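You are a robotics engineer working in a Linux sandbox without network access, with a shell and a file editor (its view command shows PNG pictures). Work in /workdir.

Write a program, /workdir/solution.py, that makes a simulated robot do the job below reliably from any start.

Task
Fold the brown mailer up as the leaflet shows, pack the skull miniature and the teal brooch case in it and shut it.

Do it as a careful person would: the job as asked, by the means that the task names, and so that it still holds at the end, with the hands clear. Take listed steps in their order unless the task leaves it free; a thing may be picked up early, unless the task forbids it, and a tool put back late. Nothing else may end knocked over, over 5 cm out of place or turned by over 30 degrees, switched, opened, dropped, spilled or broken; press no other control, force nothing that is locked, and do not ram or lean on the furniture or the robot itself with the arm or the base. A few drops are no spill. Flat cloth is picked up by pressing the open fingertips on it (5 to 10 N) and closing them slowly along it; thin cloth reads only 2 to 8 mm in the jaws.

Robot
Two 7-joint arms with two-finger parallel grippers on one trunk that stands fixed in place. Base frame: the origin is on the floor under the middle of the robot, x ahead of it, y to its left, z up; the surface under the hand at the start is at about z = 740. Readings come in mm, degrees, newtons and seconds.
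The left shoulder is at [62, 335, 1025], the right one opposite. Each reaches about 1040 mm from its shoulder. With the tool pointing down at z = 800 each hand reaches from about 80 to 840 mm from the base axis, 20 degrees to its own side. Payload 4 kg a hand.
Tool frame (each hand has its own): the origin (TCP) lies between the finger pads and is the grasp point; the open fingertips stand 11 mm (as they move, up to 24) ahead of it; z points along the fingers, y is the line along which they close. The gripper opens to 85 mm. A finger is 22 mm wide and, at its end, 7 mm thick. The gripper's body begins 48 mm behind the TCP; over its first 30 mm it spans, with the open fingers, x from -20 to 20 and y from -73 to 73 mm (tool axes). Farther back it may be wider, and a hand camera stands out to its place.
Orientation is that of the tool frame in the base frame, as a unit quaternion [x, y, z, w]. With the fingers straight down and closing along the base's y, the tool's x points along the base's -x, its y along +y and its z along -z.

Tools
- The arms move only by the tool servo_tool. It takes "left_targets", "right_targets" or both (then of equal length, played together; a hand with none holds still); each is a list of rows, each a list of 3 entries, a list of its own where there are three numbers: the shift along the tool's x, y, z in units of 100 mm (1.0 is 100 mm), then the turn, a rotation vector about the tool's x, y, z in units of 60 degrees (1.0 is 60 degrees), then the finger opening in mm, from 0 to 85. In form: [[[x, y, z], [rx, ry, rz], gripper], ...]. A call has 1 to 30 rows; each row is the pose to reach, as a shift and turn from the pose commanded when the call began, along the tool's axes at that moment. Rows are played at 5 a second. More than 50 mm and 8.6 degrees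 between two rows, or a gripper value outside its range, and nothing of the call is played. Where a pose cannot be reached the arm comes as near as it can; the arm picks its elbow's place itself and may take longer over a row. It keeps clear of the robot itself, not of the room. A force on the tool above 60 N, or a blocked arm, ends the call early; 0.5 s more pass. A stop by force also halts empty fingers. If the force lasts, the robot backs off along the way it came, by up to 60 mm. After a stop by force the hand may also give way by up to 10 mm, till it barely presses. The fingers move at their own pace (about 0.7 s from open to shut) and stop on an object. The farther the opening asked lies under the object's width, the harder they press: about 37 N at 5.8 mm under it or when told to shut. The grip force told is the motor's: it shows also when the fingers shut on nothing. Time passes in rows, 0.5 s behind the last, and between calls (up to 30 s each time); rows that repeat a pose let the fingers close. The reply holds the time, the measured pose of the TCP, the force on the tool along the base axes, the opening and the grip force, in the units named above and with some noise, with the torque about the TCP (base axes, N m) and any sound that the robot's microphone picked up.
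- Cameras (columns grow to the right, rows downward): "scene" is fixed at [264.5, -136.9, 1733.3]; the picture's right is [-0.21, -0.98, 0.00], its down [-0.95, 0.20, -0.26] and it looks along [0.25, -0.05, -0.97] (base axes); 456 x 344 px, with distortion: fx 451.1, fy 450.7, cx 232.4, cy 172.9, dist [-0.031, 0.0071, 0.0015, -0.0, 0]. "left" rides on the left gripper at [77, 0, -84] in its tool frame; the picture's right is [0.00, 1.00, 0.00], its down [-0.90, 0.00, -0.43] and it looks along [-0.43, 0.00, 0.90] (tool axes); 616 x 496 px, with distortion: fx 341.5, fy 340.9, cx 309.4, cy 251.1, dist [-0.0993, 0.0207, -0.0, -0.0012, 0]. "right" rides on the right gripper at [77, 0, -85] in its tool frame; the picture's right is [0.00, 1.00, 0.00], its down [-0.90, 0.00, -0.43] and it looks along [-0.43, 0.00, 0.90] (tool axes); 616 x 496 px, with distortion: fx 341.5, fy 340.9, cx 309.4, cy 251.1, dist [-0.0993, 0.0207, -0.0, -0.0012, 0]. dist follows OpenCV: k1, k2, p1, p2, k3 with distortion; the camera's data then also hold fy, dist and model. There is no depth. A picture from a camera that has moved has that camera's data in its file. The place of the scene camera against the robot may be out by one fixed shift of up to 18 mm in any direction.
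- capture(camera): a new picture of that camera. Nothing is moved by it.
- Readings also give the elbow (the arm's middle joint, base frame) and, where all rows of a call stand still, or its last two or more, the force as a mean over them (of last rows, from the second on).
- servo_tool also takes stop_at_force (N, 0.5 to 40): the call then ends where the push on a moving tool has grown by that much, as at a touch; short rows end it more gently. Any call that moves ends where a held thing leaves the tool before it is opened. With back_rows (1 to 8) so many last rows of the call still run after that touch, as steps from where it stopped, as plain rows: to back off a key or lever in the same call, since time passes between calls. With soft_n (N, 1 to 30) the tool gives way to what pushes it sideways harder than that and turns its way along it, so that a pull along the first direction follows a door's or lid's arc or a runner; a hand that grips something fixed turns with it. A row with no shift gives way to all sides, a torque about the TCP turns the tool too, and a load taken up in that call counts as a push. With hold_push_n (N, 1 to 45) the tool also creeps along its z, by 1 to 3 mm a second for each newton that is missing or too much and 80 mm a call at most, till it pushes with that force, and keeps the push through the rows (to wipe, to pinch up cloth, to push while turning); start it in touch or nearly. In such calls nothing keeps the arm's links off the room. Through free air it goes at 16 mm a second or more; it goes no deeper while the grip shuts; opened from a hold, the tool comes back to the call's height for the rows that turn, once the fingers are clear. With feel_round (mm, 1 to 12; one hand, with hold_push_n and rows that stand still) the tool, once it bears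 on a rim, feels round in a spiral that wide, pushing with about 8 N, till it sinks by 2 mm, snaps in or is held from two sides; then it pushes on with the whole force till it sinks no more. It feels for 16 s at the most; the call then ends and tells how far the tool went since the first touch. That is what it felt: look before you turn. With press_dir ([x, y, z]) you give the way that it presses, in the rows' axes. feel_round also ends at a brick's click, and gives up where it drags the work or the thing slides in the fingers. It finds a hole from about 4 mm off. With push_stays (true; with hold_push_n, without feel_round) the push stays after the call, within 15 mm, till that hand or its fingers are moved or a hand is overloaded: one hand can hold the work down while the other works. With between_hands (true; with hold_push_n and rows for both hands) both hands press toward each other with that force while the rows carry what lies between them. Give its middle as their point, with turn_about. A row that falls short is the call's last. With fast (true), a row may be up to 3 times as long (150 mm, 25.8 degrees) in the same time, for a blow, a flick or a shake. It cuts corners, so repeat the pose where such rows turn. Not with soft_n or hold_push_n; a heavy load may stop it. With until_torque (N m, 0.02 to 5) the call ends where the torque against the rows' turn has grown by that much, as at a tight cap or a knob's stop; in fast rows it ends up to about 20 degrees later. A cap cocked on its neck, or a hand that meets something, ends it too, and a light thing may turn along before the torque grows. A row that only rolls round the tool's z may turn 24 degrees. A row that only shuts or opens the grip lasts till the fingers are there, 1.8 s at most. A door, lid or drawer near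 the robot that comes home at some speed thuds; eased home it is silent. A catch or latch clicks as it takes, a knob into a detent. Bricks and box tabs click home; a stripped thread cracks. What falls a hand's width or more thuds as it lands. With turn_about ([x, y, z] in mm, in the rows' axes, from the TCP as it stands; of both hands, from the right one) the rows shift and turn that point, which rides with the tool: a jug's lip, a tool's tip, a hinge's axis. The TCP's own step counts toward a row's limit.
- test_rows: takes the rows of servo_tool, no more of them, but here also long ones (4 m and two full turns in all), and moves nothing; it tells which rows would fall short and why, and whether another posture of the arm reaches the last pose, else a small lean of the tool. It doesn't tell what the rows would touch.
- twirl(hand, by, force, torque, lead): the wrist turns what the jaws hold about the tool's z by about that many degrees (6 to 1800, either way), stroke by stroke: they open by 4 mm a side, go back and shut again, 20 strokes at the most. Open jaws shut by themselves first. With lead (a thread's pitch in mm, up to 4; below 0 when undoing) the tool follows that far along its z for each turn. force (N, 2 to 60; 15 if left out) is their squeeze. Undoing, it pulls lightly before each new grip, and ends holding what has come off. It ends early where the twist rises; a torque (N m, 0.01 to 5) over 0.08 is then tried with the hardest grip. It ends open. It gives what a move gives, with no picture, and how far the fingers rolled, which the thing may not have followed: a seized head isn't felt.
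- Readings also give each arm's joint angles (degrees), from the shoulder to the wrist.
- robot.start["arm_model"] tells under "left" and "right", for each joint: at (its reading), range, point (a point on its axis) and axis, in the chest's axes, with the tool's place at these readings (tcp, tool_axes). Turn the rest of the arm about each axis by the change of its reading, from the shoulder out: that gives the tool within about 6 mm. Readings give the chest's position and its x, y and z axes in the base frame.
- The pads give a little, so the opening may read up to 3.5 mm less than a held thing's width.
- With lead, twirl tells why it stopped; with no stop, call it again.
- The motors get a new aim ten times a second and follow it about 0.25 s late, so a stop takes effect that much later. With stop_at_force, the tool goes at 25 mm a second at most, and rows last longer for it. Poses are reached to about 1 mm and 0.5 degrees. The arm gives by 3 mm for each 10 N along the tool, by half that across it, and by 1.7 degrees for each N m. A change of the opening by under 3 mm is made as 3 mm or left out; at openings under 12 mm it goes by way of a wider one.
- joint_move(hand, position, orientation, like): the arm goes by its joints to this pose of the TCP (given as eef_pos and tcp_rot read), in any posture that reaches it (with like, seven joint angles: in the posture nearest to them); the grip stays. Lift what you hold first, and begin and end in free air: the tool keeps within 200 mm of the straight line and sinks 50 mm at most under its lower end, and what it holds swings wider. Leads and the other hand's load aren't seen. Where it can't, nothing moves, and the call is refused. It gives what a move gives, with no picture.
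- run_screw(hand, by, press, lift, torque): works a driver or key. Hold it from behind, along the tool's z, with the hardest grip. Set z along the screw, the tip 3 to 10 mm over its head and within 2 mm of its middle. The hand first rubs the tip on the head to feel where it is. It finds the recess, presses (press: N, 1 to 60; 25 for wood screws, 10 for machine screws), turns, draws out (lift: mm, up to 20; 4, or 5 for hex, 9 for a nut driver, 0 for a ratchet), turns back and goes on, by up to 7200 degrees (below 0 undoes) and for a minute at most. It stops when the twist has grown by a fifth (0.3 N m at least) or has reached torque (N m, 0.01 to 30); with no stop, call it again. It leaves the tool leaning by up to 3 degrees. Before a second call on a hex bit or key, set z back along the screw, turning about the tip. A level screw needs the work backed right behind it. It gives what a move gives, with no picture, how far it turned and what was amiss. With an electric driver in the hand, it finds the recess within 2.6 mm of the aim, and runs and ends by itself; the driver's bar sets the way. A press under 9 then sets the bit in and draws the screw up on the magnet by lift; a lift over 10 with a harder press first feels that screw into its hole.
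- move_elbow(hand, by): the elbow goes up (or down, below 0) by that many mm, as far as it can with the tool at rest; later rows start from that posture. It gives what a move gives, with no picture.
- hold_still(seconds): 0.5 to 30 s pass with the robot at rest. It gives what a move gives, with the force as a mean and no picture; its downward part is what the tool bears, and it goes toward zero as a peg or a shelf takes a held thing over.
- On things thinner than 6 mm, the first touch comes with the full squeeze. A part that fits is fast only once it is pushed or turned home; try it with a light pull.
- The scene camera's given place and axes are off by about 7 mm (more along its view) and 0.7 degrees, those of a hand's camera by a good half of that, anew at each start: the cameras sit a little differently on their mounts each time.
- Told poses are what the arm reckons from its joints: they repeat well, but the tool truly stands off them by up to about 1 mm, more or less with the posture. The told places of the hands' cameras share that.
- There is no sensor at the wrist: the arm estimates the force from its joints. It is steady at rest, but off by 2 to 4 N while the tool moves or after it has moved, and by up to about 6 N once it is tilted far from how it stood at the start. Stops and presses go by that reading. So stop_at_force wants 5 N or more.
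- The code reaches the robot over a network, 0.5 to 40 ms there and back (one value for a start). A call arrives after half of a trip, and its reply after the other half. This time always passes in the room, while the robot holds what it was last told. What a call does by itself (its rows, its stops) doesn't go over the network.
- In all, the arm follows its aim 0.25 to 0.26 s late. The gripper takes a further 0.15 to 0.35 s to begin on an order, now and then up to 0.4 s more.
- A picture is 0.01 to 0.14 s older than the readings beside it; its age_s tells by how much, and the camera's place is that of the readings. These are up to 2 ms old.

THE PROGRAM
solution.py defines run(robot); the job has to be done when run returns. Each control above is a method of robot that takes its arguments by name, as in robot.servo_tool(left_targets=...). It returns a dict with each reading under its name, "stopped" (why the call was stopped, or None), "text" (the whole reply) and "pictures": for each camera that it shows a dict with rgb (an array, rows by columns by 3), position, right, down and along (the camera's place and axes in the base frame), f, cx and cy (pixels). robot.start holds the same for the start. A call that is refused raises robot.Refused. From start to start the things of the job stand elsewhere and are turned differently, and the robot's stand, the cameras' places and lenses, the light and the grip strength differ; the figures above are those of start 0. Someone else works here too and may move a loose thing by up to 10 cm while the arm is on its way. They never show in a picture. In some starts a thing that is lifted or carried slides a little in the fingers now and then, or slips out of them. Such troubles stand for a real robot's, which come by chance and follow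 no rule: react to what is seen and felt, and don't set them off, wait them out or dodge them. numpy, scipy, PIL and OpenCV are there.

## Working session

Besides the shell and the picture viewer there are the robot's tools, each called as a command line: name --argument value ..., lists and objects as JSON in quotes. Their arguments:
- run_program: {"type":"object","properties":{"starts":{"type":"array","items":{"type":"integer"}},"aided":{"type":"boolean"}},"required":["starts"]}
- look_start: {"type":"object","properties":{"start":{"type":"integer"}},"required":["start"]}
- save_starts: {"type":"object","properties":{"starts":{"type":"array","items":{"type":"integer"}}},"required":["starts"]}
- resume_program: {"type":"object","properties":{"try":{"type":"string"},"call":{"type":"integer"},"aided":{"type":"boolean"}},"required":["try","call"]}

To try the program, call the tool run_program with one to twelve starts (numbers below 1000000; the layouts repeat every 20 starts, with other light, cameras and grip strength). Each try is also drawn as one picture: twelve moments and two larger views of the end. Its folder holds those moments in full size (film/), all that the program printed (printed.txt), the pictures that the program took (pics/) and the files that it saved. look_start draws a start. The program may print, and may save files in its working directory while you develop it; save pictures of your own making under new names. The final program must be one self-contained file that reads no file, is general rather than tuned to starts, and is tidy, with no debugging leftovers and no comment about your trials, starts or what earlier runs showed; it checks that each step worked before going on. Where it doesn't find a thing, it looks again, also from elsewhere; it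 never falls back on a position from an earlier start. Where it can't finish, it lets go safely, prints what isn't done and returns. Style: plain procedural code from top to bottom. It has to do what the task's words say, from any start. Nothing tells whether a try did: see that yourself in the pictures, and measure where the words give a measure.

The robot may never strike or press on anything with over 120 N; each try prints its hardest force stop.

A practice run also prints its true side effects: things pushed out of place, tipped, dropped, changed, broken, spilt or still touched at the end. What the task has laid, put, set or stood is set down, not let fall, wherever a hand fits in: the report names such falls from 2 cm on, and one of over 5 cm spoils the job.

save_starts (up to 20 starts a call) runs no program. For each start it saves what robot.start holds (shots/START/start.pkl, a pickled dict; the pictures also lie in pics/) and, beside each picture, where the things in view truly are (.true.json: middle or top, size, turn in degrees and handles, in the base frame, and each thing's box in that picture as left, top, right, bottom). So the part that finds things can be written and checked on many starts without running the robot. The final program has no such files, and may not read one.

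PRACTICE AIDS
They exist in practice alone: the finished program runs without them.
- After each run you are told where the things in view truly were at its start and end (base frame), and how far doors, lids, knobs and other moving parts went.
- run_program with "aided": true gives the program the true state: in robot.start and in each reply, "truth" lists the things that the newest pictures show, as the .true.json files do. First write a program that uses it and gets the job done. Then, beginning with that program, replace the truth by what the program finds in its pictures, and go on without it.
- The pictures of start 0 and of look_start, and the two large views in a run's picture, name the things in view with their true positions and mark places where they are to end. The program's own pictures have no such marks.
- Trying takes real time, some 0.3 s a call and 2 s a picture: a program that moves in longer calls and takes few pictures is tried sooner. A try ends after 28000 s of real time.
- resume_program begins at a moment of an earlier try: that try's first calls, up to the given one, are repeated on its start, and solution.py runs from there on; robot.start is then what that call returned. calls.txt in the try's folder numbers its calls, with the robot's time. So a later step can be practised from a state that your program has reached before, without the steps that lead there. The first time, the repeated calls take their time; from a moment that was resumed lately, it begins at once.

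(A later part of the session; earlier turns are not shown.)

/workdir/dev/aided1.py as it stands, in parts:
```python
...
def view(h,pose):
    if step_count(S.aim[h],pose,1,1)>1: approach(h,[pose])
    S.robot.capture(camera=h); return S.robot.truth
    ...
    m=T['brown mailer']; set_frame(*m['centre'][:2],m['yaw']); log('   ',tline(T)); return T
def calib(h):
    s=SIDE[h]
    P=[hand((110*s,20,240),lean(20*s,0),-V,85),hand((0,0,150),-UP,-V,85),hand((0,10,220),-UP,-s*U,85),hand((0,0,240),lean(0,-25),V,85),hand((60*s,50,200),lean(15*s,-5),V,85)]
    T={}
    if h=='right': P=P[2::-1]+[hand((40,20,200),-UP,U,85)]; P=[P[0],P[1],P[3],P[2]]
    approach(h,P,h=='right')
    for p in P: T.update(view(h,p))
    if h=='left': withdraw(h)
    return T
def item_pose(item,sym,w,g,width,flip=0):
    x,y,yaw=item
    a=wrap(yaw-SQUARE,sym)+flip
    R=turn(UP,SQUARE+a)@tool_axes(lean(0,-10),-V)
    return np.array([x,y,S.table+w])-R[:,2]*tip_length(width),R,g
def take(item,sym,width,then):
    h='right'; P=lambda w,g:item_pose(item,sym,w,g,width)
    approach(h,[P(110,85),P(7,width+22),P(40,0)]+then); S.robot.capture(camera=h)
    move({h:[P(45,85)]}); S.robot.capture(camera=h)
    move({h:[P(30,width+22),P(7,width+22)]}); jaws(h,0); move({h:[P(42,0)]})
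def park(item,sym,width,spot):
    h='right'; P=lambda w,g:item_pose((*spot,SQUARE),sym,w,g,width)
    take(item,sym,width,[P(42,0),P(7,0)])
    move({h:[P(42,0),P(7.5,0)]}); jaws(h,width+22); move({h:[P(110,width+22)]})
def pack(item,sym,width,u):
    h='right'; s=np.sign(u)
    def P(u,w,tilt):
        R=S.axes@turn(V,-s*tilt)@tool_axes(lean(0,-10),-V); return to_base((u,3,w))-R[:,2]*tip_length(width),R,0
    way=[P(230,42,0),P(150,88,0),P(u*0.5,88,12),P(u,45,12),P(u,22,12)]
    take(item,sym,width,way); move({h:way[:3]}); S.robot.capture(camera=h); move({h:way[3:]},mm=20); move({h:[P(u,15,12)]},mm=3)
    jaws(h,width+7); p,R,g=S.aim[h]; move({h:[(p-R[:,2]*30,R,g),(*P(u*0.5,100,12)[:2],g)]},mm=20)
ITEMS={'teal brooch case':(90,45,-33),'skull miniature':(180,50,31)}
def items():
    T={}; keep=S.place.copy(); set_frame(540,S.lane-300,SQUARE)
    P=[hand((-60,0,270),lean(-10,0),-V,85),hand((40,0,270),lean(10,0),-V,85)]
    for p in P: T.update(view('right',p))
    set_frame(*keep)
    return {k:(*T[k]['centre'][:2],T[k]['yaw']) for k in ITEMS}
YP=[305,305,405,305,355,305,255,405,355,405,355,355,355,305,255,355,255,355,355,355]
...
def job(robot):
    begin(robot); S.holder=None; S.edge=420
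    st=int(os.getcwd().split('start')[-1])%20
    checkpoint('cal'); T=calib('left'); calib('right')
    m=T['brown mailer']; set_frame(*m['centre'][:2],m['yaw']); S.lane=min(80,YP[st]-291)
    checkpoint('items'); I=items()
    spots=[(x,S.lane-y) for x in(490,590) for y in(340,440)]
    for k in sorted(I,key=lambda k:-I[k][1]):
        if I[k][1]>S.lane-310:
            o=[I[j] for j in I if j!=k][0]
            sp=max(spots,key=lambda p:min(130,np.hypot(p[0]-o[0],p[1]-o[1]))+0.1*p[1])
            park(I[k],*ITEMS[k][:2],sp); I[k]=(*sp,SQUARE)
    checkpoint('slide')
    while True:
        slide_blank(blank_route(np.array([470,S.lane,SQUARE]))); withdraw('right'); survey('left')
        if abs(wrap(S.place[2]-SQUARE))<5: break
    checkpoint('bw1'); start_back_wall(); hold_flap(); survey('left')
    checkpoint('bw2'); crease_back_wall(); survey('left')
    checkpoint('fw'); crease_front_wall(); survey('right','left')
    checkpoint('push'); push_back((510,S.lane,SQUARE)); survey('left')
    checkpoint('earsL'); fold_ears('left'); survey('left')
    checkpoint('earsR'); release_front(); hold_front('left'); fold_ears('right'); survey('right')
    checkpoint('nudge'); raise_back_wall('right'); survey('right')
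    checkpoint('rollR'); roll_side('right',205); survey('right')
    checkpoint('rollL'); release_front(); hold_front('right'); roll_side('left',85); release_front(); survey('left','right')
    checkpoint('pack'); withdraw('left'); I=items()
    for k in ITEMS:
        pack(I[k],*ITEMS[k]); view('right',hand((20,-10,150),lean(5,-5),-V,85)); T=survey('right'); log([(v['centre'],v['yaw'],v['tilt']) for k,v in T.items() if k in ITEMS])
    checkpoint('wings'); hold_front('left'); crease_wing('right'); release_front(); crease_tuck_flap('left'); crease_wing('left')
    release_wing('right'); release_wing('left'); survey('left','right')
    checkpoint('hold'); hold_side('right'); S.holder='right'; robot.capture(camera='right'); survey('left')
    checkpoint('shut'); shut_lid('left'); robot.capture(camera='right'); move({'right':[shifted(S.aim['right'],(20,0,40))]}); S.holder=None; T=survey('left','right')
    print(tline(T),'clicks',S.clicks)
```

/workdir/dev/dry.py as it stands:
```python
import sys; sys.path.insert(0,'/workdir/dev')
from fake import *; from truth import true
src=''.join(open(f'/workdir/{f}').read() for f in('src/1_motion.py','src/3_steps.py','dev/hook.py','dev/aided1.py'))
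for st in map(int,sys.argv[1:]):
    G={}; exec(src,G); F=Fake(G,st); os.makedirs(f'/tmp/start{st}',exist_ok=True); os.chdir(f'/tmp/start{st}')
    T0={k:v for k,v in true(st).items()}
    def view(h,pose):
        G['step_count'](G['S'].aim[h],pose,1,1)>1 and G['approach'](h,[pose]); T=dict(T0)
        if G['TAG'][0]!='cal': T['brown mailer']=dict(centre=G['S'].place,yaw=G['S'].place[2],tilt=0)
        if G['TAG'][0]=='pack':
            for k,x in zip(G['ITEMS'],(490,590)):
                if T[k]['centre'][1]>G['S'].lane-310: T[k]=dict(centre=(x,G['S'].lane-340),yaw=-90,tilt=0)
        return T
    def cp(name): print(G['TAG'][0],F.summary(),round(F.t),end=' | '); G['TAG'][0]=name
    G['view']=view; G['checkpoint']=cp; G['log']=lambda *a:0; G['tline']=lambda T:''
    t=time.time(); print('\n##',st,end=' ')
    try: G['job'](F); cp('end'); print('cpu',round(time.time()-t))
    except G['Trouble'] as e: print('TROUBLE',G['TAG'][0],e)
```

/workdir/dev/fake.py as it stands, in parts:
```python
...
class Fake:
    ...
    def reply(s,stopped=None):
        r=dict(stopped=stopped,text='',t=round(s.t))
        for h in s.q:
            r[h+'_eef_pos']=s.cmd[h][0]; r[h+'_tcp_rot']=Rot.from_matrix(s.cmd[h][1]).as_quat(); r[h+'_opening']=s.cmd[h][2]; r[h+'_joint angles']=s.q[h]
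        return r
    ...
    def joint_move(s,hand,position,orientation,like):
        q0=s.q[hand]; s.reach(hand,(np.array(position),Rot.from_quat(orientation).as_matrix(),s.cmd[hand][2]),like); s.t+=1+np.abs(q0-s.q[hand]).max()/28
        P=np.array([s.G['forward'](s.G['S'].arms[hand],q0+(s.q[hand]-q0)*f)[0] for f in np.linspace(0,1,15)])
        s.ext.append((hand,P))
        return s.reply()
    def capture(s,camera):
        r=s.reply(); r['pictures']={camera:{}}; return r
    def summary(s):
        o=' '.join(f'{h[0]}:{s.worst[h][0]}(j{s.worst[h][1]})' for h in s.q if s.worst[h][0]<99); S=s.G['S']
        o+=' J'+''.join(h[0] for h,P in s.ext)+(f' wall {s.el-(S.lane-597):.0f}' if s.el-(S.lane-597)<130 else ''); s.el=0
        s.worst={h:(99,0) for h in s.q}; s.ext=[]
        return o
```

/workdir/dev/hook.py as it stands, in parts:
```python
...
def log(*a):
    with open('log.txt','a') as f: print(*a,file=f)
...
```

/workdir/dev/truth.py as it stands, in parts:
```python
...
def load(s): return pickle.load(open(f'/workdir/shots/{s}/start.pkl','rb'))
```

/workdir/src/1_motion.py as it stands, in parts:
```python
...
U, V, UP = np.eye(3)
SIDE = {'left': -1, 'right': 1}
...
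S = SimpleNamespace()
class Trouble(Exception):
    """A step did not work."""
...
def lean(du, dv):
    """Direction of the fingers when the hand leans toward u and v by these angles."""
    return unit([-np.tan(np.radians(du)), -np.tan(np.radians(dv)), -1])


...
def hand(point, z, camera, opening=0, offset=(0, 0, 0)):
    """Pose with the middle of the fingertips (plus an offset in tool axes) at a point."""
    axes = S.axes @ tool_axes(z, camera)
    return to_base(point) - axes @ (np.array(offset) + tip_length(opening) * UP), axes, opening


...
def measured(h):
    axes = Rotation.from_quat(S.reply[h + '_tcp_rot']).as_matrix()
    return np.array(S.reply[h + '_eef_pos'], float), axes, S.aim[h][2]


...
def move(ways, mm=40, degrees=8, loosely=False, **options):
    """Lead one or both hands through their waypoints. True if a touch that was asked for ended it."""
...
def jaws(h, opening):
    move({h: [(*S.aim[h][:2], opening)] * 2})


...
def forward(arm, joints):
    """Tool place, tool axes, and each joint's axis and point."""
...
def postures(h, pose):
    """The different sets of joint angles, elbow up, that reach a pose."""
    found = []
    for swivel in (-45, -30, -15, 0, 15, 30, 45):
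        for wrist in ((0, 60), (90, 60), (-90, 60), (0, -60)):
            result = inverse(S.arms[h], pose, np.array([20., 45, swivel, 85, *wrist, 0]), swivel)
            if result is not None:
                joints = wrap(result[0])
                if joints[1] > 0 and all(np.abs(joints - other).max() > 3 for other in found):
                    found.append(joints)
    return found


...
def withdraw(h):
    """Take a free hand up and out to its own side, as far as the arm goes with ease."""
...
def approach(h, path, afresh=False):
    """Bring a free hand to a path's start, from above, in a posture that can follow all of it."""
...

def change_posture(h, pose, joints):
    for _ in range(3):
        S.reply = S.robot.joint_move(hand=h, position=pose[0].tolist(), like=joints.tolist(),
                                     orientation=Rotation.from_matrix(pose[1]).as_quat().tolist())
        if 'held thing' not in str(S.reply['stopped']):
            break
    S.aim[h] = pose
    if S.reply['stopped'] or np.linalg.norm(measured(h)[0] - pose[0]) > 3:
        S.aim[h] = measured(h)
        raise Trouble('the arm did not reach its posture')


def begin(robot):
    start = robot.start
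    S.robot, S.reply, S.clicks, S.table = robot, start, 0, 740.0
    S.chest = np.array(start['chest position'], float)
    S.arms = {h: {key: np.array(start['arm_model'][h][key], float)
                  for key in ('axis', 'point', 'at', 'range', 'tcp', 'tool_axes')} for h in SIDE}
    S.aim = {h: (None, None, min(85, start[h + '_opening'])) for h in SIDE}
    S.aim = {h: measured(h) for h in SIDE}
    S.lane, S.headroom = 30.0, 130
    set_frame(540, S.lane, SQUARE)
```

```bash
cd /workdir; python - <<'E'
import pickle,glob,numpy as np
np.set_printoptions(precision=0,suppress=True,linewidth=200)
st=pickle.load(open('shots/0/start.pkl','rb'))
print(np.array(st['arm_model']['right']['range']).T)
print(np.array(st['arm_model']['right']['axis']).round(2).tolist(), np.array(st['arm_model']['right']['point']), st['arm_model']['right']['at'])
for f in sorted(glob.glob('runs/*/calls.pkl')):
    C=pickle.load(open(f,'rb')); s=int(f.split('start')[1].split('/')[0]); prev=pickle.load(open(f'shots/{s}/start.pkl','rb'))
    for n,tag,name,kw,r in C:
        if name=='joint_move':
            h=kw['hand']; print(f[5:16],n,tag,h[0],'from',np.array(prev[h+'_joint angles']),'like',np.array(kw['like']),'got',np.array(r[h+'_joint angles']),'dt',round(r['t']-prev['t'],1),np.array(prev[h+'_eef_pos']),np.array(kw['position']))
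        prev=r
E
ls runs/045_start9; cat runs/045_start9/calls.txt | tail -5 | cut -c1-400
```

```text
[[-175. -126. -175.    2. -175. -117. -175.]
 [ 175.  126.  175.  145.  175.  117.  175.]]
[[0.0, 0.0, 1.0], [-0.22, 0.98, 0.0], [-0.54, -0.12, -0.83], [0.49, 0.76, -0.43], [-0.78, 0.6, 0.17], [0.61, 0.79, 0.0], [-0.0, -0.0, 1.0]] [[  60. -330. -128.]
 [  61. -335.    0.]
 [ 176. -316.  175.]
 [ 292. -286.  348.]
 [ 458. -406.  309.]
 [ 541. -470.  291.]
 [ 542. -470.  124.]] [12.57, 33.51, 50.51, 78.2, -25.72, 79.93, -142.4]
044_start8/ 2  l from [-29.  19. -39. 100.  12.  66. 166.] like [  1.  14.  -0. 100.  -0.  65. -19.] got [  0.  14.  -1. 100.   0.  65. -19.] dt 10.0 [450. 320. 990.] [450. 320. 990.]
045_start12 12 cal r from [-34.  24. -59.  90.  21.  78. 153.] like [ -23.   21.  -45.   98. -164.  -67. -116.] got [-49.  29. -73. 105.  -8.  46.  77.] dt 8.2 [ 464. -284. 1037.] [ 450. -260.  990.]
045_start15 12 cal r from [-29.  33. -57.  85.  28.  77. 150.] like [ -23.   21.  -45.   98. -164.  -67. -116.] got [-42.  33. -64.  97. -12.  55. 140.] dt 6.0 [ 516. -286. 1005.] [ 450. -260.  990.]
045_start6/ 12 cal r from [  16.   33.   51.   84.  -26.   75. -143.] like [ -23.   21.  -45.   98. -164.  -67. -116.] got [ -23.   21.  -45.   98. -164.  -67. -116.] dt 9.0 [ 532. -453.  983.] [ 450. -260.  990.]
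045_start6/ 24 items r from [ -45.   29.  -68.   99. -143.  -77.  -32.] like [  35.   17.   45.  102.  -23.   69. -162.] got [  34.   17.   43.  102.  -23.   69. -163.] dt 11.6 [ 451. -379.  995.] [ 450. -272.  995.]
045_start9/ 12 cal r from [-26.  32. -63.  86.  29.  80. 141.] like [ -23.   21.  -45.   98. -164.  -67. -116.] got [ -24.   21.  -46.   98. -164.  -68. -117.] dt 19.0 [ 491. -232. 1024.] [ 450. -260.  990.]
045_start9/ 22 items r from [ -19.   45.  -70.   80. -152.  -69.  -46.] like [ -16.   22.  -45.   97. -155.  -74.  -36.] got [ -14.   22.  -44.   96. -155.  -74.  -36.] dt 2.0 [ 532.  -89. 1008.] [ 450. -264.  995.]
calls.pkl
calls.txt
data.pkl
film
film.png
log.txt
pics
printed.txt
solution.py
state_0.pkl
state_20.pkl
21 46.1 s servo_tool
22 48.1 s joint_move
23 49.5 s servo_tool
24 49.5 s capture
25 51.8 s servo_tool
```

View /workdir/runs/045_start6/film.png

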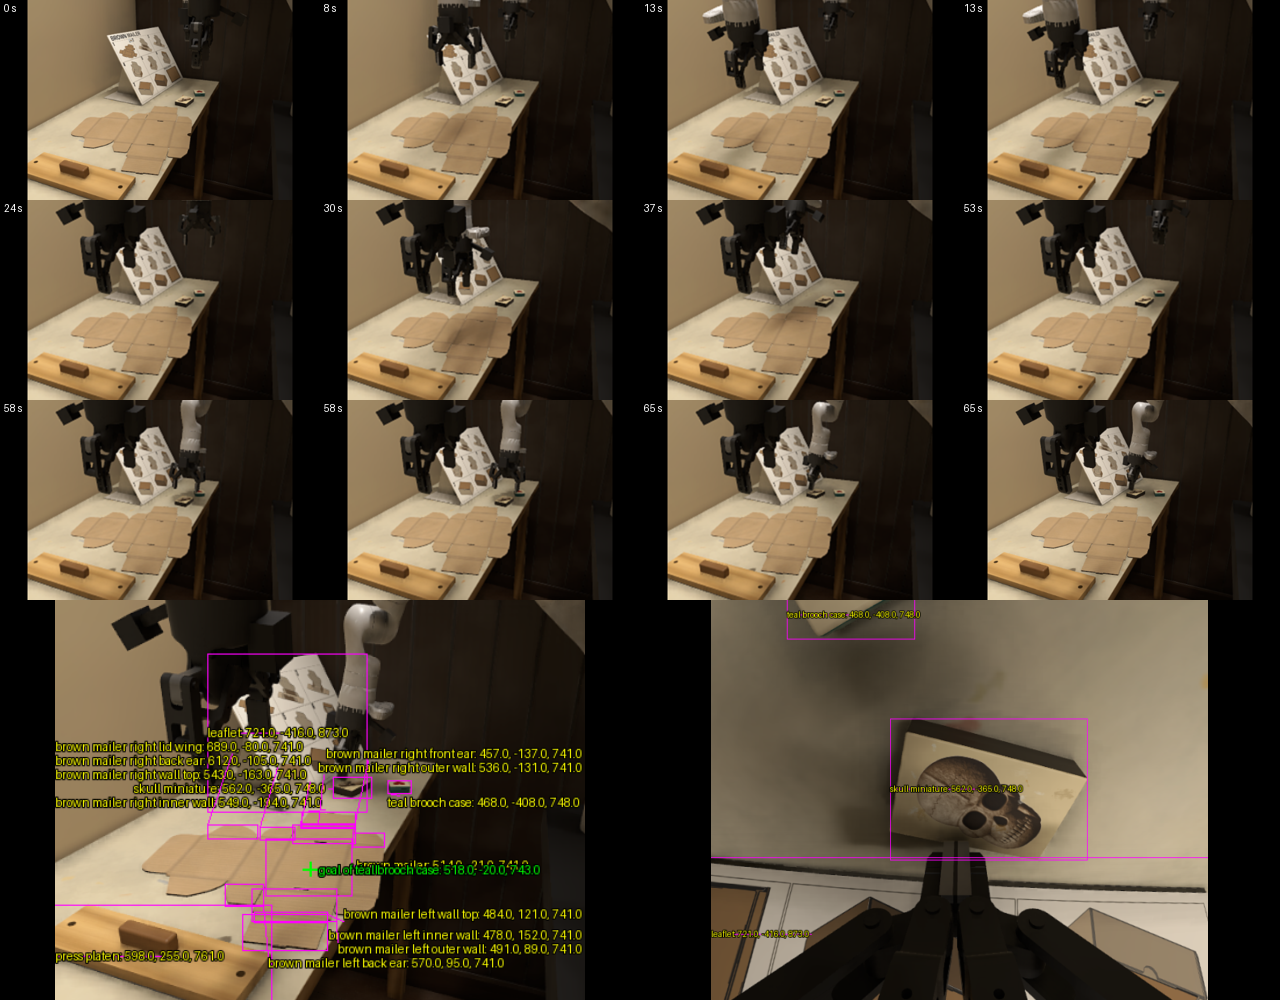

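```bash
cd /workdir; python - <<'E'
import pickle,glob,numpy as np
np.set_printoptions(precision=0,suppress=True,linewidth=200)
C=pickle.load(open('runs/045_start6/calls.pkl','rb'))
for n,tag,name,kw,r in C[-7:]:
    print(n,r['t'],len(kw.get('right_targets',[])),np.array(r['right_eef_pos']),r['right_tcp_rot'],r['right_opening'],r['right_finger_force'],r['right_contact_force'],np.array(r['right_joint angles']),r['stopped'],[l for l in r['text'].split('\n') if not l.startswith(('t:','left','right','chest'))])
E
sed -i 's/for wrist in ((0, 60), (90, 60), (-90, 60), (0, -60)):/for wrist in ((0, 60), (90, 60), (-90, 60)):/; s/if joints\[1\] > 0 and all/if min(joints[1], joints[5]) > 0 and all/' src/1_motion.py;  python dev/dry.py 15 12 6 9 2 2>&1 | tail -20
```

```text
25 54.0 4 [ 540. -378. 1021.] [0.001, 0.996, 0.088, 0.0] 85.1 0.1 [-0.5, -1.8, -0.9] [  14.   30.   43.   79.  -29.   84. -149.] None []
27 57.1 13 [ 499. -293.  871.] [-0.647, 0.758, 0.056, 0.067] 85.1 0.0 [-0.6, -1.6, -1.0] [ 11.  30.  19. 105. -26.  49. -76.] None []
29 58.1 2 [ 500. -293.  805.] [-0.646, 0.758, 0.056, 0.067] 85.1 0.1 [-0.6, -1.0, 0.5] [  8.  36.  16. 109. -31.  39. -70.] None []
31 59.5 2 [ 499. -293.  768.] [-0.646, 0.758, 0.056, 0.067] 72.3 0.0 [-0.8, -1.2, 0.1] [  7.  41.  13. 110. -34.  34. -67.] None []
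32 61.5 2 [ 499. -293.  768.] [-0.646, 0.758, 0.056, 0.067] 0.0 17.6 [-0.8, -1.2, 0.1] [  7.  41.  13. 110. -34.  34. -67.] None []
33 62.2 1 [ 499. -293.  803.] [-0.646, 0.758, 0.055, 0.067] 0.0 17.7 [1.4, -0.4, -1.2] [  9.  37.  16. 109. -32.  39. -70.] None []
34 65.3 12 [ 587. -376.  782.] [0.003, 0.996, 0.001, 0.084] 0.0 14.3 [-1.9, -0.9, 1.8] [  18.   47.   39.  101.  -49.   39. -134.] stopped in row 12 (right hand): the force on the tool passed its limit at 60 N (the readings are from after the stop); the commanded pose is now the measured one ['stops so far: 1, the hardest at 60 N', 'stopped in row 12 (right hand): the force on the tool passed its limit at 60 N (the readings are from after the stop); the commanded pose is now the measured one']

## 15   J 0 | TROUBLE cal the arm has no posture for the next step

## 12   J 0 | TROUBLE cal the arm has no posture for the next step

## 6   J 0 | TROUBLE cal the arm has no posture for the next step

## 9   J 0 | TROUBLE cal the arm has no posture for the next step

## 2   J 0 | TROUBLE cal the arm has no posture for the next step
```

```bash
cd /workdir; python - <<'E'
s=open('dev/aided1.py').read()
old=s[s.index("def calib(h):"):s.index("def item_pose")]
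new='''def calib(h):
    s=SIDE[h]
    P=[hand((0,0,240),lean(0,-25),V,85),hand((60*s,50,200),lean(15*s,-5),V,85),hand((0,10,220),-UP,-s*U,85),hand((60*s,0,150),-UP,-V,85),hand((110*s,20,240),lean(20*s,0),-V,85)]
    T={}
    approach(h,P)
    for p in P: T.update(view(h,p))
    if h=='left': withdraw(h)
    return T
'''
open('dev/aided1.py','w').write(s.replace(old,new))
s=open('dev/fake.py').read()
s=s.replace("s.ext.append((hand,P))","s.ext.append((hand,P)); os.environ.get('V') and print('\\n    J',hand[0],q0.round(),s.q[hand].round(),end=' ')")
open('dev/fake.py','w').write(s)
E
V=1 python dev/dry.py 15 6  2>&1 | tail -70;  python dev/dry.py 12 9 2 0 14 2>&1 | tail -20
python - <<'E'
import pickle,cv2,numpy as np
D=pickle.load(open('/workdir/runs/045_start6/data.pkl','rb'))
ims=[cv2.imdecode(d['pic']['png'],1)[...,::-1] for d in D[-4:]]
cv2.imwrite('/workdir/view/s.png',cv2.resize(np.hstack(ims),None,fx=.55,fy=.55))
print([(d['n'],d['truth'].get('skull miniature',{}).get('centre')) for d in D[-4:]])
E
```

```text
## 15   J 0 | cal l:11(j7) r:25(j7) J wall 89 33 | 
    J r [-25.  26. -58.  97.  32.  77. 139.] [-18.  22. -45.  97.   7.  63. 153.] 
    J r [-18.  22. -45.  97.   7.  63. 153.] [  3.  17. -15.  98.  10.  57. 153.] items r:7(j7) Jrr wall 107 51 | 
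    J r [ -8.  19. -30.  98.  15.  57. 153.] [ -8.  19. -30.  97.  10.  66. 155.] slide l:11(j7) r:7(j7) Jr wall 107 76 | 
    J r [-13.  20. -37.  97.   8.  53. 154.] [ 48.  19.  45.  99. -15.  68. -89.] bw1 l:14(j6) r:20(j7) Jr 118 | bw2 l:27(j4) J 142 | 
    J r [ 49.  19.  45. 100. -15.  67. -89.] [-18.  22. -45.  97.  23.  59. 146.] 
    J r [-25.  30. -72. 101.  30.  72. 125.] [-18.  22. -45.  97.  -4.  58. 158.] 
    J l [-27.  14. -35. 104.  12.  52. 168.] [  31.   17.   45.  102.  -33.   74. -155.] fw l:7(j7) r:17(j7) Jrrl wall 107 203 | 
    J r [-18.  22. -45.  97.  -3.  58. 157.] [ 48.  19.  45.  99. -27.  68. -84.] push l:17(j7) r:18(j7) Jr 222 | earsL l:10(j6) J 244 | 
    J r [ 47.  19.  44.  99. -27.  68. -85.] [  48.   19.   45.   99.  -69.   86. -161.] 
    J r [  54.   20.   53.  100.  -45.   67. -167.] [-18.  22. -45.  97.  -4.  58. 158.] earsR l:15(j7) r:5(j7) Jrr 293 | 
    J r [-18.  22. -46.  97.  -3.  59. 157.] [  38.   17.   30.   99.  -62.   81. -164.] 
    J r [  39.   17.   32.   99.  -63.   82. -164.] [-18.  22. -45.  97.  -4.  58. 158.] nudge r:11(j7) Jrr 331 | 
    J r [-18.  22. -46.  97.  -3.  59. 157.] [  48.   19.   45.   99.  -65.   76. -163.] 
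    J r [  64.   28.   73.  100.  -28.   73. -164.] [-18.  22. -45.  97.  -4.  58. 158.] rollR l:33(j4) r:-6(j7) Jrr 384 | 
    J r [-18.  22. -46.  97.  -3.  59. 157.] [ 48.  19.  45.  99. -27.  68. -84.] 
    J l [ 15.  15.  23. 101. -19.  68. -74.] [  31.   17.   45.  102.  -58.   87. -151.] 
    J r [ 48.  19.  44.  99. -27.  68. -85.] [-18.  22. -45.  97.  -4.  58. 158.] rollL l:12(j7) r:17(j7) Jrlr 447 | 
    J r [-14.  21. -39.  97.   4.  63. 156.] [ -8.  19. -30.  97.  15.  57. 153.] pack l:25(j7) r:6(j7) Jr wall 122 489 | 
    J r [-18.  22. -46.  97.  -3.  59. 157.] [ 15.  16.  -0.  98. -79.  69. 110.] 
    J l [ 33.  18.  49. 102. -26.  71. -66.] [-37.  20. -45.  99.   7.  65. 171.] 
    J l [-38.  20. -46. 100.   7.  65. 171.] [-27.  17. -30. 100. -66.  77. 112.] 
    J l [-27.  17. -31. 100. -67.  77. 112.] [  31.   17.   45.  102.  -33.   74. -155.] 
    J r [ 15.  16.   1.  98. -79.  70. 110.] [-18.  22. -45.  97.  -4.  58. 158.] wings l:4(j7) r:17(j7) Jrlllr 572 | 
    J r [-18.  22. -46.  97.  -3.  59. 157.] [ 38.  17.  30.  99. -92.  81. 113.] hold l:18(j7) r:7(j7) Jr 585 | 
    J r [ 38.  17.  30.  99. -92.  81. 113.] [-18.  22. -45.  97.  -4.  58. 158.]  clicks 0
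shut l:17(j7) r:8(j7) Jr 614 | cpu 8

## 6   J 0 | cal l:6(j7) r:32(j7) J 34 | 
    J r [-37.  22. -51.  99.  28.  71. 157.] [  35.   17.   45.  102.  -23.   69. -162.] items r:13(j7) Jr 62 | 
    J r [  46.   21.   62.  102.  -24.   60. -156.] [-33.  20. -45.  99.  15.  67. 164.] slide l:6(j7) r:11(j7) Jr 96 | 
    J r [-34.  20. -46. 100.  16.  67. 164.] [-33.  20. -45.  99.  43.  36. 148.] 
    J r [-40.  24. -56.  99.  14.  56. 160.] [ 35.  17.  45. 102. -13.  67. -76.] 
    J l [ 15.  15.   5.  99. -10.  84.  -6.] [-22.  21. -45.  98.  -1.  51. -20.] bw1 l:9(j6) r:9(j7) Jrrl 144 | bw2 l:31(j4) J 168 | 
    J r [ 36.  17.  46. 102. -13.  67. -76.] [-33.  20. -45.  99.  19.  57. 162.] 
    J r [ 37.  14.  41. 105. 170. -65.   7.] [  35.   17.   45.  102.  -33.   73. -159.] fw l:25(j6) r:-1(j5) Jrr 222 | push l:43(j6) r:14(j7) J 232 | 
    J l [-37.  51. -96.  98.  41.  72. 119.] [  23.   15.   15.  100.  -61.   79. -163.] earsL l:12(j7) Jl 266 | earsR l:31(j5) r:11(j6) J 298 | 
    J r [  33.   17.   41.  102.  -33.   72. -160.] [   0.   14.   -0.  101.  -52.   83. -161.] 
    J r [   1.   14.    1.  101.  -52.   83. -160.] [  35.   17.   45.  102.  -33.   73. -159.] nudge r:13(j7) Jrr 316 | 
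    J r [  35.   17.   45.  102.  -34.   73. -158.] [  35.   17.   45.  102.  -60.   84. -154.] 
    J r [  52.   26.   74.  103.  -27.   72. -151.] [  35.   17.   45.  102.  -33.   73. -159.] rollR l:42(j4) r:8(j7) Jrr 348 | 
    J l [ -36.   57. -103.   98. -130.  -85.   22.] [  45.   18.   45.  100.  -63.   78. -160.] 
    J l [  61.   27.   74.  101.  -28.   73. -161.] [-22.  21. -45.  99.  -5.  59. 163.] rollL l:-2(j7) r:14(j7) Jll 412 | 
    J r [  34.   17.   44.  102.  -33.   72. -159.] [-33.  20. -45.  99.  26.  70. 160.] 
    J r [-34.  20. -46.  99.  26.  70. 160.] [  35.   17.   45.  102.  -23.   69. -162.] 
    J r [  36.   17.   46.  102.  -24.   70. -162.] [  35.   17.   45.  102.  -20.   59. -139.] 
    J r [  44.   20.   58.  102.  -34.   63. -155.] [-33.  20. -45.  99.  11.  61. 165.] pack l:13(j7) r:-9(j7) Jrrrr 494 | 
    J l [-23.  21. -46.  98.  -4.  60. 162.] [ 45.  18.  45. 100. -27.  68. -81.] 
    J r [-34.  21. -47.  99.  -5.  63. 172.] [-11.  15. -15. 100. -71.  78. 113.] 
    J l [ 45.  18.  44. 101. -26.  68. -81.] [-22.  21. -45.  98.   8.  64. 156.] 
    J l [-23.  21. -46.  98.   9.  64. 155.] [-22.  21. -45.  98. -66.  59. 106.] 
    J r [-11.  15. -15. 101. -71.  78. 113.] [  35.   17.   45.  102.  -33.   73. -159.] wings l:17(j7) r:3(j7) Jlrllr 582 | 
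    J r [  35.   17.   45.  102.  -34.   73. -158.] [-11.  15. -15. 100. -79.  81. 114.] hold l:17(j7) r:10(j7) Jr 601 | 
    J l [-19.  20. -40.  98.  -7.  60. 165.] [ 45.  18.  45. 100. -14.  67. -86.] 
    J l [ 45.  18.  45. 101. -14.  67. -86.] [-22.  21. -45.  99.  -5.  59. 163.] 
    J r [-12.  15. -15. 101. -79.  81. 114.] [  35.   17.   45.  102.  -33.   73. -159.]  clicks 0
shut l:10(j7) r:11(j7) Jllr 657 | cpu 9

## 12   J 0 | cal l:16(j7) r:22(j7) J wall 104 33 | items r:9(j7) Jrrr wall 101 62 | slide l:16(j7) r:14(j7) Jr 122 | bw1 l:14(j6) r:23(j4) Jr wall 127 164 | bw2 l:27(j4) J 187 | fw l:5(j7) r:17(j7) Jrrl wall 107 249 | push l:17(j7) r:18(j7) Jr 267 | earsL l:10(j6) J 289 | earsR l:15(j7) r:5(j7) Jrr 338 | nudge r:11(j7) Jrr 376 | rollR l:33(j4) r:-6(j7) Jrr 429 | rollL l:12(j7) r:17(j7) Jrlr 493 | pack l:25(j7) r:6(j7) Jr wall 122 534 | wings l:4(j7) r:11(j7) Jrlllr 617 | hold l:18(j7) r:7(j7) Jr 629 |  clicks 0
shut l:17(j7) r:8(j7) Jr 659 | cpu 8

## 9   J 0 | cal l:21(j7) r:32(j6) J wall 84 33 | items r:11(j7) Jrrr wall 84 54 | slide l:21(j7) r:22(j7) J 76 | bw1 l:15(j6) r:22(j7) Jr 118 | bw2 l:28(j4) J 142 | fw l:14(j7) r:20(j7) Jrr wall 103 190 | push l:14(j7) r:20(j7) Jr 208 | earsL l:8(j7) Jll 246 | earsR l:19(j7) r:3(j7) Jrr 295 | nudge r:12(j6) Jrr 333 | TROUBLE rollR the arm has no posture for the next step

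## 2   J 0 | cal l:16(j7) r:25(j7) J wall 97 33 | items r:5(j7) Jrrr wall 90 53 | slide l:16(j7) r:5(j7) Jr wall 114 76 | bw1 l:15(j6) r:18(j7) Jr 118 | bw2 l:27(j4) J 142 | fw l:7(j7) r:20(j7) Jrrl wall 103 203 | push l:19(j7) r:20(j7) Jr 222 | earsL l:12(j7) Jll 249 | earsR l:19(j7) r:3(j7) Jrr 298 | nudge r:12(j6) Jrr 336 | TROUBLE rollR the arm has no posture for the next step

## 0   J 0 | cal l:5(j7) r:32(j7) J 34 | items r:6(j7) Jrr 72 | slide l:3(j7) r:15(j7) Jl 96 | bw1 l:8(j6) r:15(j7) Jrl 143 | bw2 l:29(j4) J 166 | fw l:23(j4) r:9(j7) Jrr wall 109 215 | push l:23(j7) r:10(j7) Jr 233 | earsL l:11(j5) Jl 269 | earsR l:15(j5) r:10(j6) J 301 | nudge r:9(j7) Jrr 319 | rollR l:37(j4) r:1(j7) Jrr 351 | rollL l:5(j7) r:9(j7) Jllr 413 | pack l:12(j7) r:-13(j7) Jrrr 483 | wings l:11(j7) r:9(j7) Jrlllr 566 | hold l:12(j7) r:8(j7) Jr wall 118 578 |  clicks 0
shut l:11(j7) r:9(j7) Jr 607 | cpu 8

## 14   J 0 | cal l:6(j7) r:18(j7) Jr wall 111 36 | items r:6(j7) Jr 74 | slide l:6(j7) r:11(j7) Jlr 116 | bw1 l:5(j6) r:8(j7) Jrrl 164 | bw2 l:31(j4) J 188 | fw l:27(j4) r:-1(j5) Jrr 242 | push l:30(j7) r:14(j7) J 252 | earsL l:12(j7) Jl 287 | earsR l:31(j5) r:11(j6) J 319 | nudge r:13(j7) Jrr 337 | rollR l:42(j4) r:8(j7) Jrr 369 | rollL l:-2(j7) r:14(j7) Jll 433 | pack l:13(j7) r:4(j7) Jrrrrr 527 | wings l:17(j7) r:14(j7) Jlrllr 622 | hold l:17(j7) r:10(j7) Jr 641 |  clicks 0
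shut l:10(j7) r:11(j7) Jllr 697 | cpu 9
[(22, [500.0, -289.0, 748.0]), (26, [500.0, -289.0, 748.0]), (28, [500.0, -289.0, 748.0]), (30, [503.0, -293.0, 749.0])]
```

View /workdir/view/s.png

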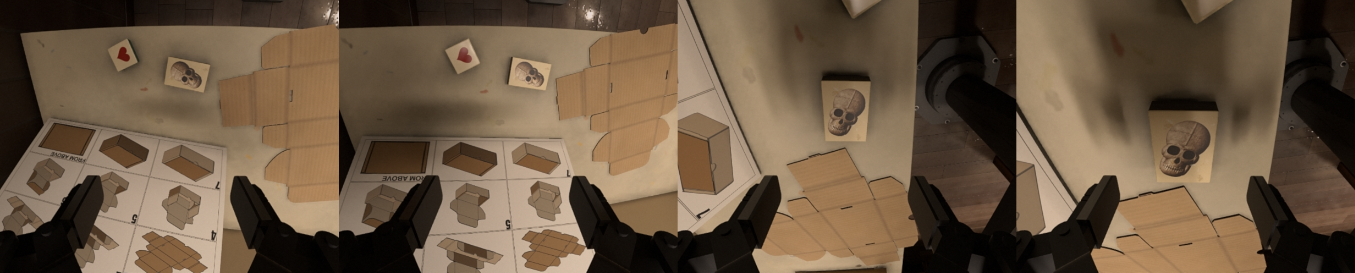

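```bash
cd /workdir; sed -i 's/for wrist in ((0, 60), (90, 60), (-90, 60)):/for wrist in ((0, 60), (90, 60), (-90, 60), (0, -60)):/; s/if min(joints\[1\], joints\[5\]) > 0 and all/if joints[1] > 0 and all/' src/1_motion.py
python - <<'E'
s=open('src/1_motion.py').read()
old=s[s.index('def change_posture('):s.index('def begin(')]
new='''def change_posture(h, pose, joints):
    """Go to other joint angles in stages so short that the elbow has no reason to swing out."""
    now = np.array(S.reply[h + '_joint angles'])
    stages = np.linspace(now, joints, int(np.abs(joints - now)[:6].max() / 65) + 2)[1:-1]
    for goal, like in [(forward(S.arms[h], q), q) for q in stages if abs(q[5]) > 12] + [(pose, joints)]:
        for _ in range(3):
            S.reply = S.robot.joint_move(hand=h, position=goal[0].tolist(), like=like.tolist(),
                                         orientation=Rotation.from_matrix(goal[1]).as_quat().tolist())
            S.aim[h] = measured(h)
            if 'held thing' not in str(S.reply['stopped']):
                break
        if S.reply['stopped'] or np.linalg.norm(S.aim[h][0] - goal[0]) > 5:
            raise Trouble('the arm did not reach its posture')
    S.aim[h] = pose


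'''
open('src/1_motion.py','w').write(s.replace(old,new))
s=open('dev/fake.py').read()
s=s.replace("s.t+=1+np.abs(q0-s.q[hand]).max()/28","s.t+=1+np.abs(q0-s.q[hand]).max()/20")
s=s.replace("o+=' J'+''.join(h[0] for h,P in s.ext)","o+=' J'+''.join(h[0] for h,P in s.ext)+(' z%.0f x%.0f y%.0f..%.0f'%(min(P[:,2].min() for h,P in s.ext),max(P[:,0].max() for h,P in s.ext),min(P[:,1].min() for h,P in s.ext),max(P[:,1].max() for h,P in s.ext)) if s.ext else '')")
open('dev/fake.py','w').write(s)
E
V=1 python dev/dry.py 15  2>&1 | tail -70;  python dev/dry.py 6 9 2>&1 | tail -20
```

```text
## 15   J 0 | cal l:11(j7) r:25(j7) J wall 89 33 | 
    J r [-25.  26. -58.  97.  32.  77. 139.] [ -4.  23. -29.  98.  74.  29.  93.] 
    J r [ -4.  23. -29.  98.  74.  29.  93.] [ 17.  20.   1.  98. 117. -18.  46.] 
    J r [ 17.  20.   1.  98. 117. -18.  46.] [ 38.  17.  30.  99. 160. -66.  -1.] items r:15(j5) Jrrr z993 x731 y-289..-55 wall 117 57 | slide l:11(j7) r:5(j5) J 79 | 
    J r [ 40.  17.  33.  99. 170. -67.  -4.] [-18.  22. -45.  97.  52.  45. 131.] 
    J r [-31.  25. -75. 106.  28.  55. 127.] [  8.  22. -15. 103.   7.  61.  19.] 
    J r [  8.  22. -15. 103.   7.  61.  19.] [ 48.  19.  45.  99. -15.  68. -89.] bw1 l:14(j6) r:23(j4) Jrrr z933 x728 y-262..-66 wall 104 132 | bw2 l:27(j4) J 156 | 
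    J r [ 49.  19.  45. 100. -15.  67. -89.] [ 27.  20.  15.  99. -62.  25. -71.] 
    J r [ 27.  20.  15.  99. -62.  25. -71.] [   4.   21.  -15.   98. -110.  -17.  -52.] 
    J r [   4.   21.  -15.   98. -110.  -17.  -52.] [ -18.   22.  -45.   97. -157.  -60.  -34.] 
    J r [ -25.   30.  -72.  101. -150.  -72.  -55.] [ -23.   27.  -63.   99. -101.  -29.   16.] 
    J r [ -23.   27.  -63.   99. -101.  -29.   16.] [-20.  25. -54.  98. -52.  15.  87.] 
    J r [-20.  25. -54.  98. -52.  15.  87.] [-18.  22. -45.  97.  -4.  58. 158.] 
    J l [-27.  14. -35. 104.  12.  52. 168.] [ 12.  16.  18. 103. 102. -32.  72.] 
    J l [ 12.  16.  18. 103. 102. -32.  72.] [ 31.  17.  45. 102. 148. -74.  24.] fw l:7(j7) r:16(j5) Jrrrrrrll z988 x731 y-253..394 wall 107 226 | 
    J r [-18.  22. -45.  97.  -3.  58. 157.] [  4.  21. -15.  98.  49.  16. 137.] 
    J r [  4.  21. -15.  98.  49.  16. 137.] [ 26.  20.  15.  99. 101. -26. 116.] 
    J r [ 26.  20.  15.  99. 101. -26. 116.] [ 48.  19.  45.  99. 153. -68.  95.] push l:32(j5) r:18(j7) Jrrr z995 x727 y-198..-42 245 | 
    J l [ 31.  17.  45. 102. 147. -74.  25.] [  8.  15.  15. 101. 124. -90.  24.] earsL l:14(j4) Jl z1007 x449 y103..247 271 | 
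    J l [ 14.  15.  23. 101. 153. -70.  18.] [ 20.  15.  30. 101. 159. -69. 108.] earsR l:16(j5) r:14(j6) Jl z997 x450 y246..290 308 | nudge r:16(j6) J 319 | rollR l:33(j4) r:25(j5) J 345 | rollL l:15(j5) r:20(j5) J 387 | pack l:32(j5) r:18(j5) J 426 | 
    J r [ 52.  20.  50.  99. 142. -71.  11.] [ 26.  16.  15.  98.  98. -74. -69.] 
    J l [ 42.  21.  63. 102. 152. -73.  29.] [ -4.  14.  -0. 100. 108. -86. -65.] wings l:16(j6) r:19(j6) Jrl z993 x462 y-120..310 490 | hold l:18(j5) r:18(j6) J 499 | 
    J l [ -1.  14.   4. 101. 157. -68.  13.] [  2.  14.   7. 101. 103. -24. -18.] 
    J l [  2.  14.   7. 101. 103. -24. -18.] [  5.  14.  11. 101.  50.  21. -50.] 
    J l [  5.  14.  11. 101.  50.  21. -50.] [  8.  14.  15. 101.  -4.  65. -82.] 
    J l [  4.  14.  10. 101.  -3.  65. -83.] [  31.   17.   45.  102.  -33.   74. -155.]  clicks 0
shut l:18(j5) r:24(j6) Jllll z988 x731 y200..480 541 | cpu 8

## 6   J 0 | cal l:6(j7) r:32(j7) J 34 | items r:18(j7) Jrrr z994 x740 y-430..-209 59 | slide l:6(j7) r:16(j5) J 80 | bw1 l:9(j6) r:9(j7) Jrrrrl z950 x741 y-369..224 140 | bw2 l:31(j4) J 163 | fw l:25(j6) r:-1(j5) Jrrr z961 x504 y-335..-220 216 | push l:43(j6) r:20(j5) Jr z997 x450 y-262..-219 230 | earsL l:16(j4) Jlll z1009 x667 y-45..148 263 | earsR l:17(j5) r:14(j4) Jlllr z976 x697 y-262..190 309 | nudge r:16(j6) J 320 | rollR l:32(j5) r:12(j5) J 346 | rollL l:16(j5) r:14(j5) J 388 | pack l:34(j5) r:15(j5) Jrrrrrr z995 x739 y-434..-178 449 | wings l:17(j6) r:19(j5) Jrl z993 x459 y-220..210 513 | hold l:28(j5) r:19(j5) J 522 |  clicks 0
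shut l:22(j7) r:19(j5) Jllllll z990 x734 y83..343 569 | cpu 9

## 9   J 0 | cal l:21(j7) r:32(j6) J wall 84 33 | items r:11(j5) Jrrrr z987 x731 y-278..-39 wall 84 60 | slide l:21(j7) r:3(j5) Jrrr z989 x732 y-250..-64 94 | bw1 l:15(j6) r:25(j4) Jrr z951 x503 y-211..-159 wall 126 140 | bw2 l:28(j4) J 164 | fw l:14(j7) r:17(j5) Jrrrrrr z988 x730 y-231..48 wall 103 224 | push l:14(j7) r:20(j7) Jrrr z995 x724 y-172..-20 243 | earsL l:8(j7) Jlll z995 x747 y97..349 277 | earsR l:16(j5) r:15(j6) Jl z997 x450 y262..306 314 | nudge r:18(j6) J 325 | rollR l:32(j4) r:25(j5) J 351 | rollL l:15(j5) r:20(j5) J 394 | pack l:32(j5) r:19(j5) J 433 | wings l:16(j5) r:20(j6) Jrlll z991 x466 y-104..326 503 | hold l:16(j5) r:19(j6) J 512 |  clicks 0
shut l:16(j5) r:26(j6) Jllll z988 x731 y218..503 553 | cpu 7
```

```bash
cd /workdir; python - <<'E'
s=open('src/1_motion.py').read()
s=s.replace("""    for goal, like in [(forward(S.arms[h], q), q) for q in stages if abs(q[5]) > 12] + [(pose, joints)]:
""","""    stages[:, 5] = np.copysign(np.maximum(np.abs(stages[:, 5]), 15), stages[:, 5])
    for goal, like in [(forward(S.arms[h], q), q) for q in stages] + [(pose, joints)]:
""")
open('src/1_motion.py','w').write(s)
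s=open('dev/aided1.py').read()
old=s[s.index("def take("):s.index("def park(")]
new='''def take(k,sym,width,then):
    h='right'
    for attempt in range(4):
        item=I[k]; P=lambda w,g:item_pose(item,sym,w,g,width)
        approach(h,[P(110,85),P(7,width+22),P(40,0)]+then); S.robot.capture(camera=h)
        move({h:[P(45,85)]}); S.robot.capture(camera=h)
        if not move({h:[P(30,width+22),P(7,width+22)]},stop_at_force=10):
            jaws(h,0)
            if abs(S.reply[h+'_opening']-width)<5 or not hasattr(S.robot,'truth'): move({h:[P(42,0)]}); return
        log('missed',k,S.reply[h+'_opening']); jaws(h,85); move({h:[P(110,85)]}); items()
'''
s=s.replace(old,new).replace("def park(item,","def park(k,").replace("def pack(item,","def pack(k,").replace("take(item,sym","take(k,sym")
s=s.replace("    return {k:(*T[k]['centre'][:2],T[k]['yaw']) for k in ITEMS}","    I.update({k:(*T[k]['centre'][:2],T[k]['yaw']) for k in ITEMS if k in T})\nI={}")
s=s.replace("I=items()","items()").replace("park(I[k],","park(k,").replace("pack(I[k],","pack(k,")
s=s.replace("            sp=max(spots","            sp=max(spots")
open('dev/aided1.py','w').write(s)
s=open('dev/fake.py').read()
s=s.replace("    def capture(s,camera):","    def hold_still(s,seconds): return s.reply()\n    def capture(s,camera):")
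open('dev/fake.py','w').write(s)
E
cat src/1_motion.py src/3_steps.py dev/hook.py dev/aided1.py > solution.py; python -c "import ast;ast.parse(open('/workdir/solution.py').read())"
```

```text
(no output)
```

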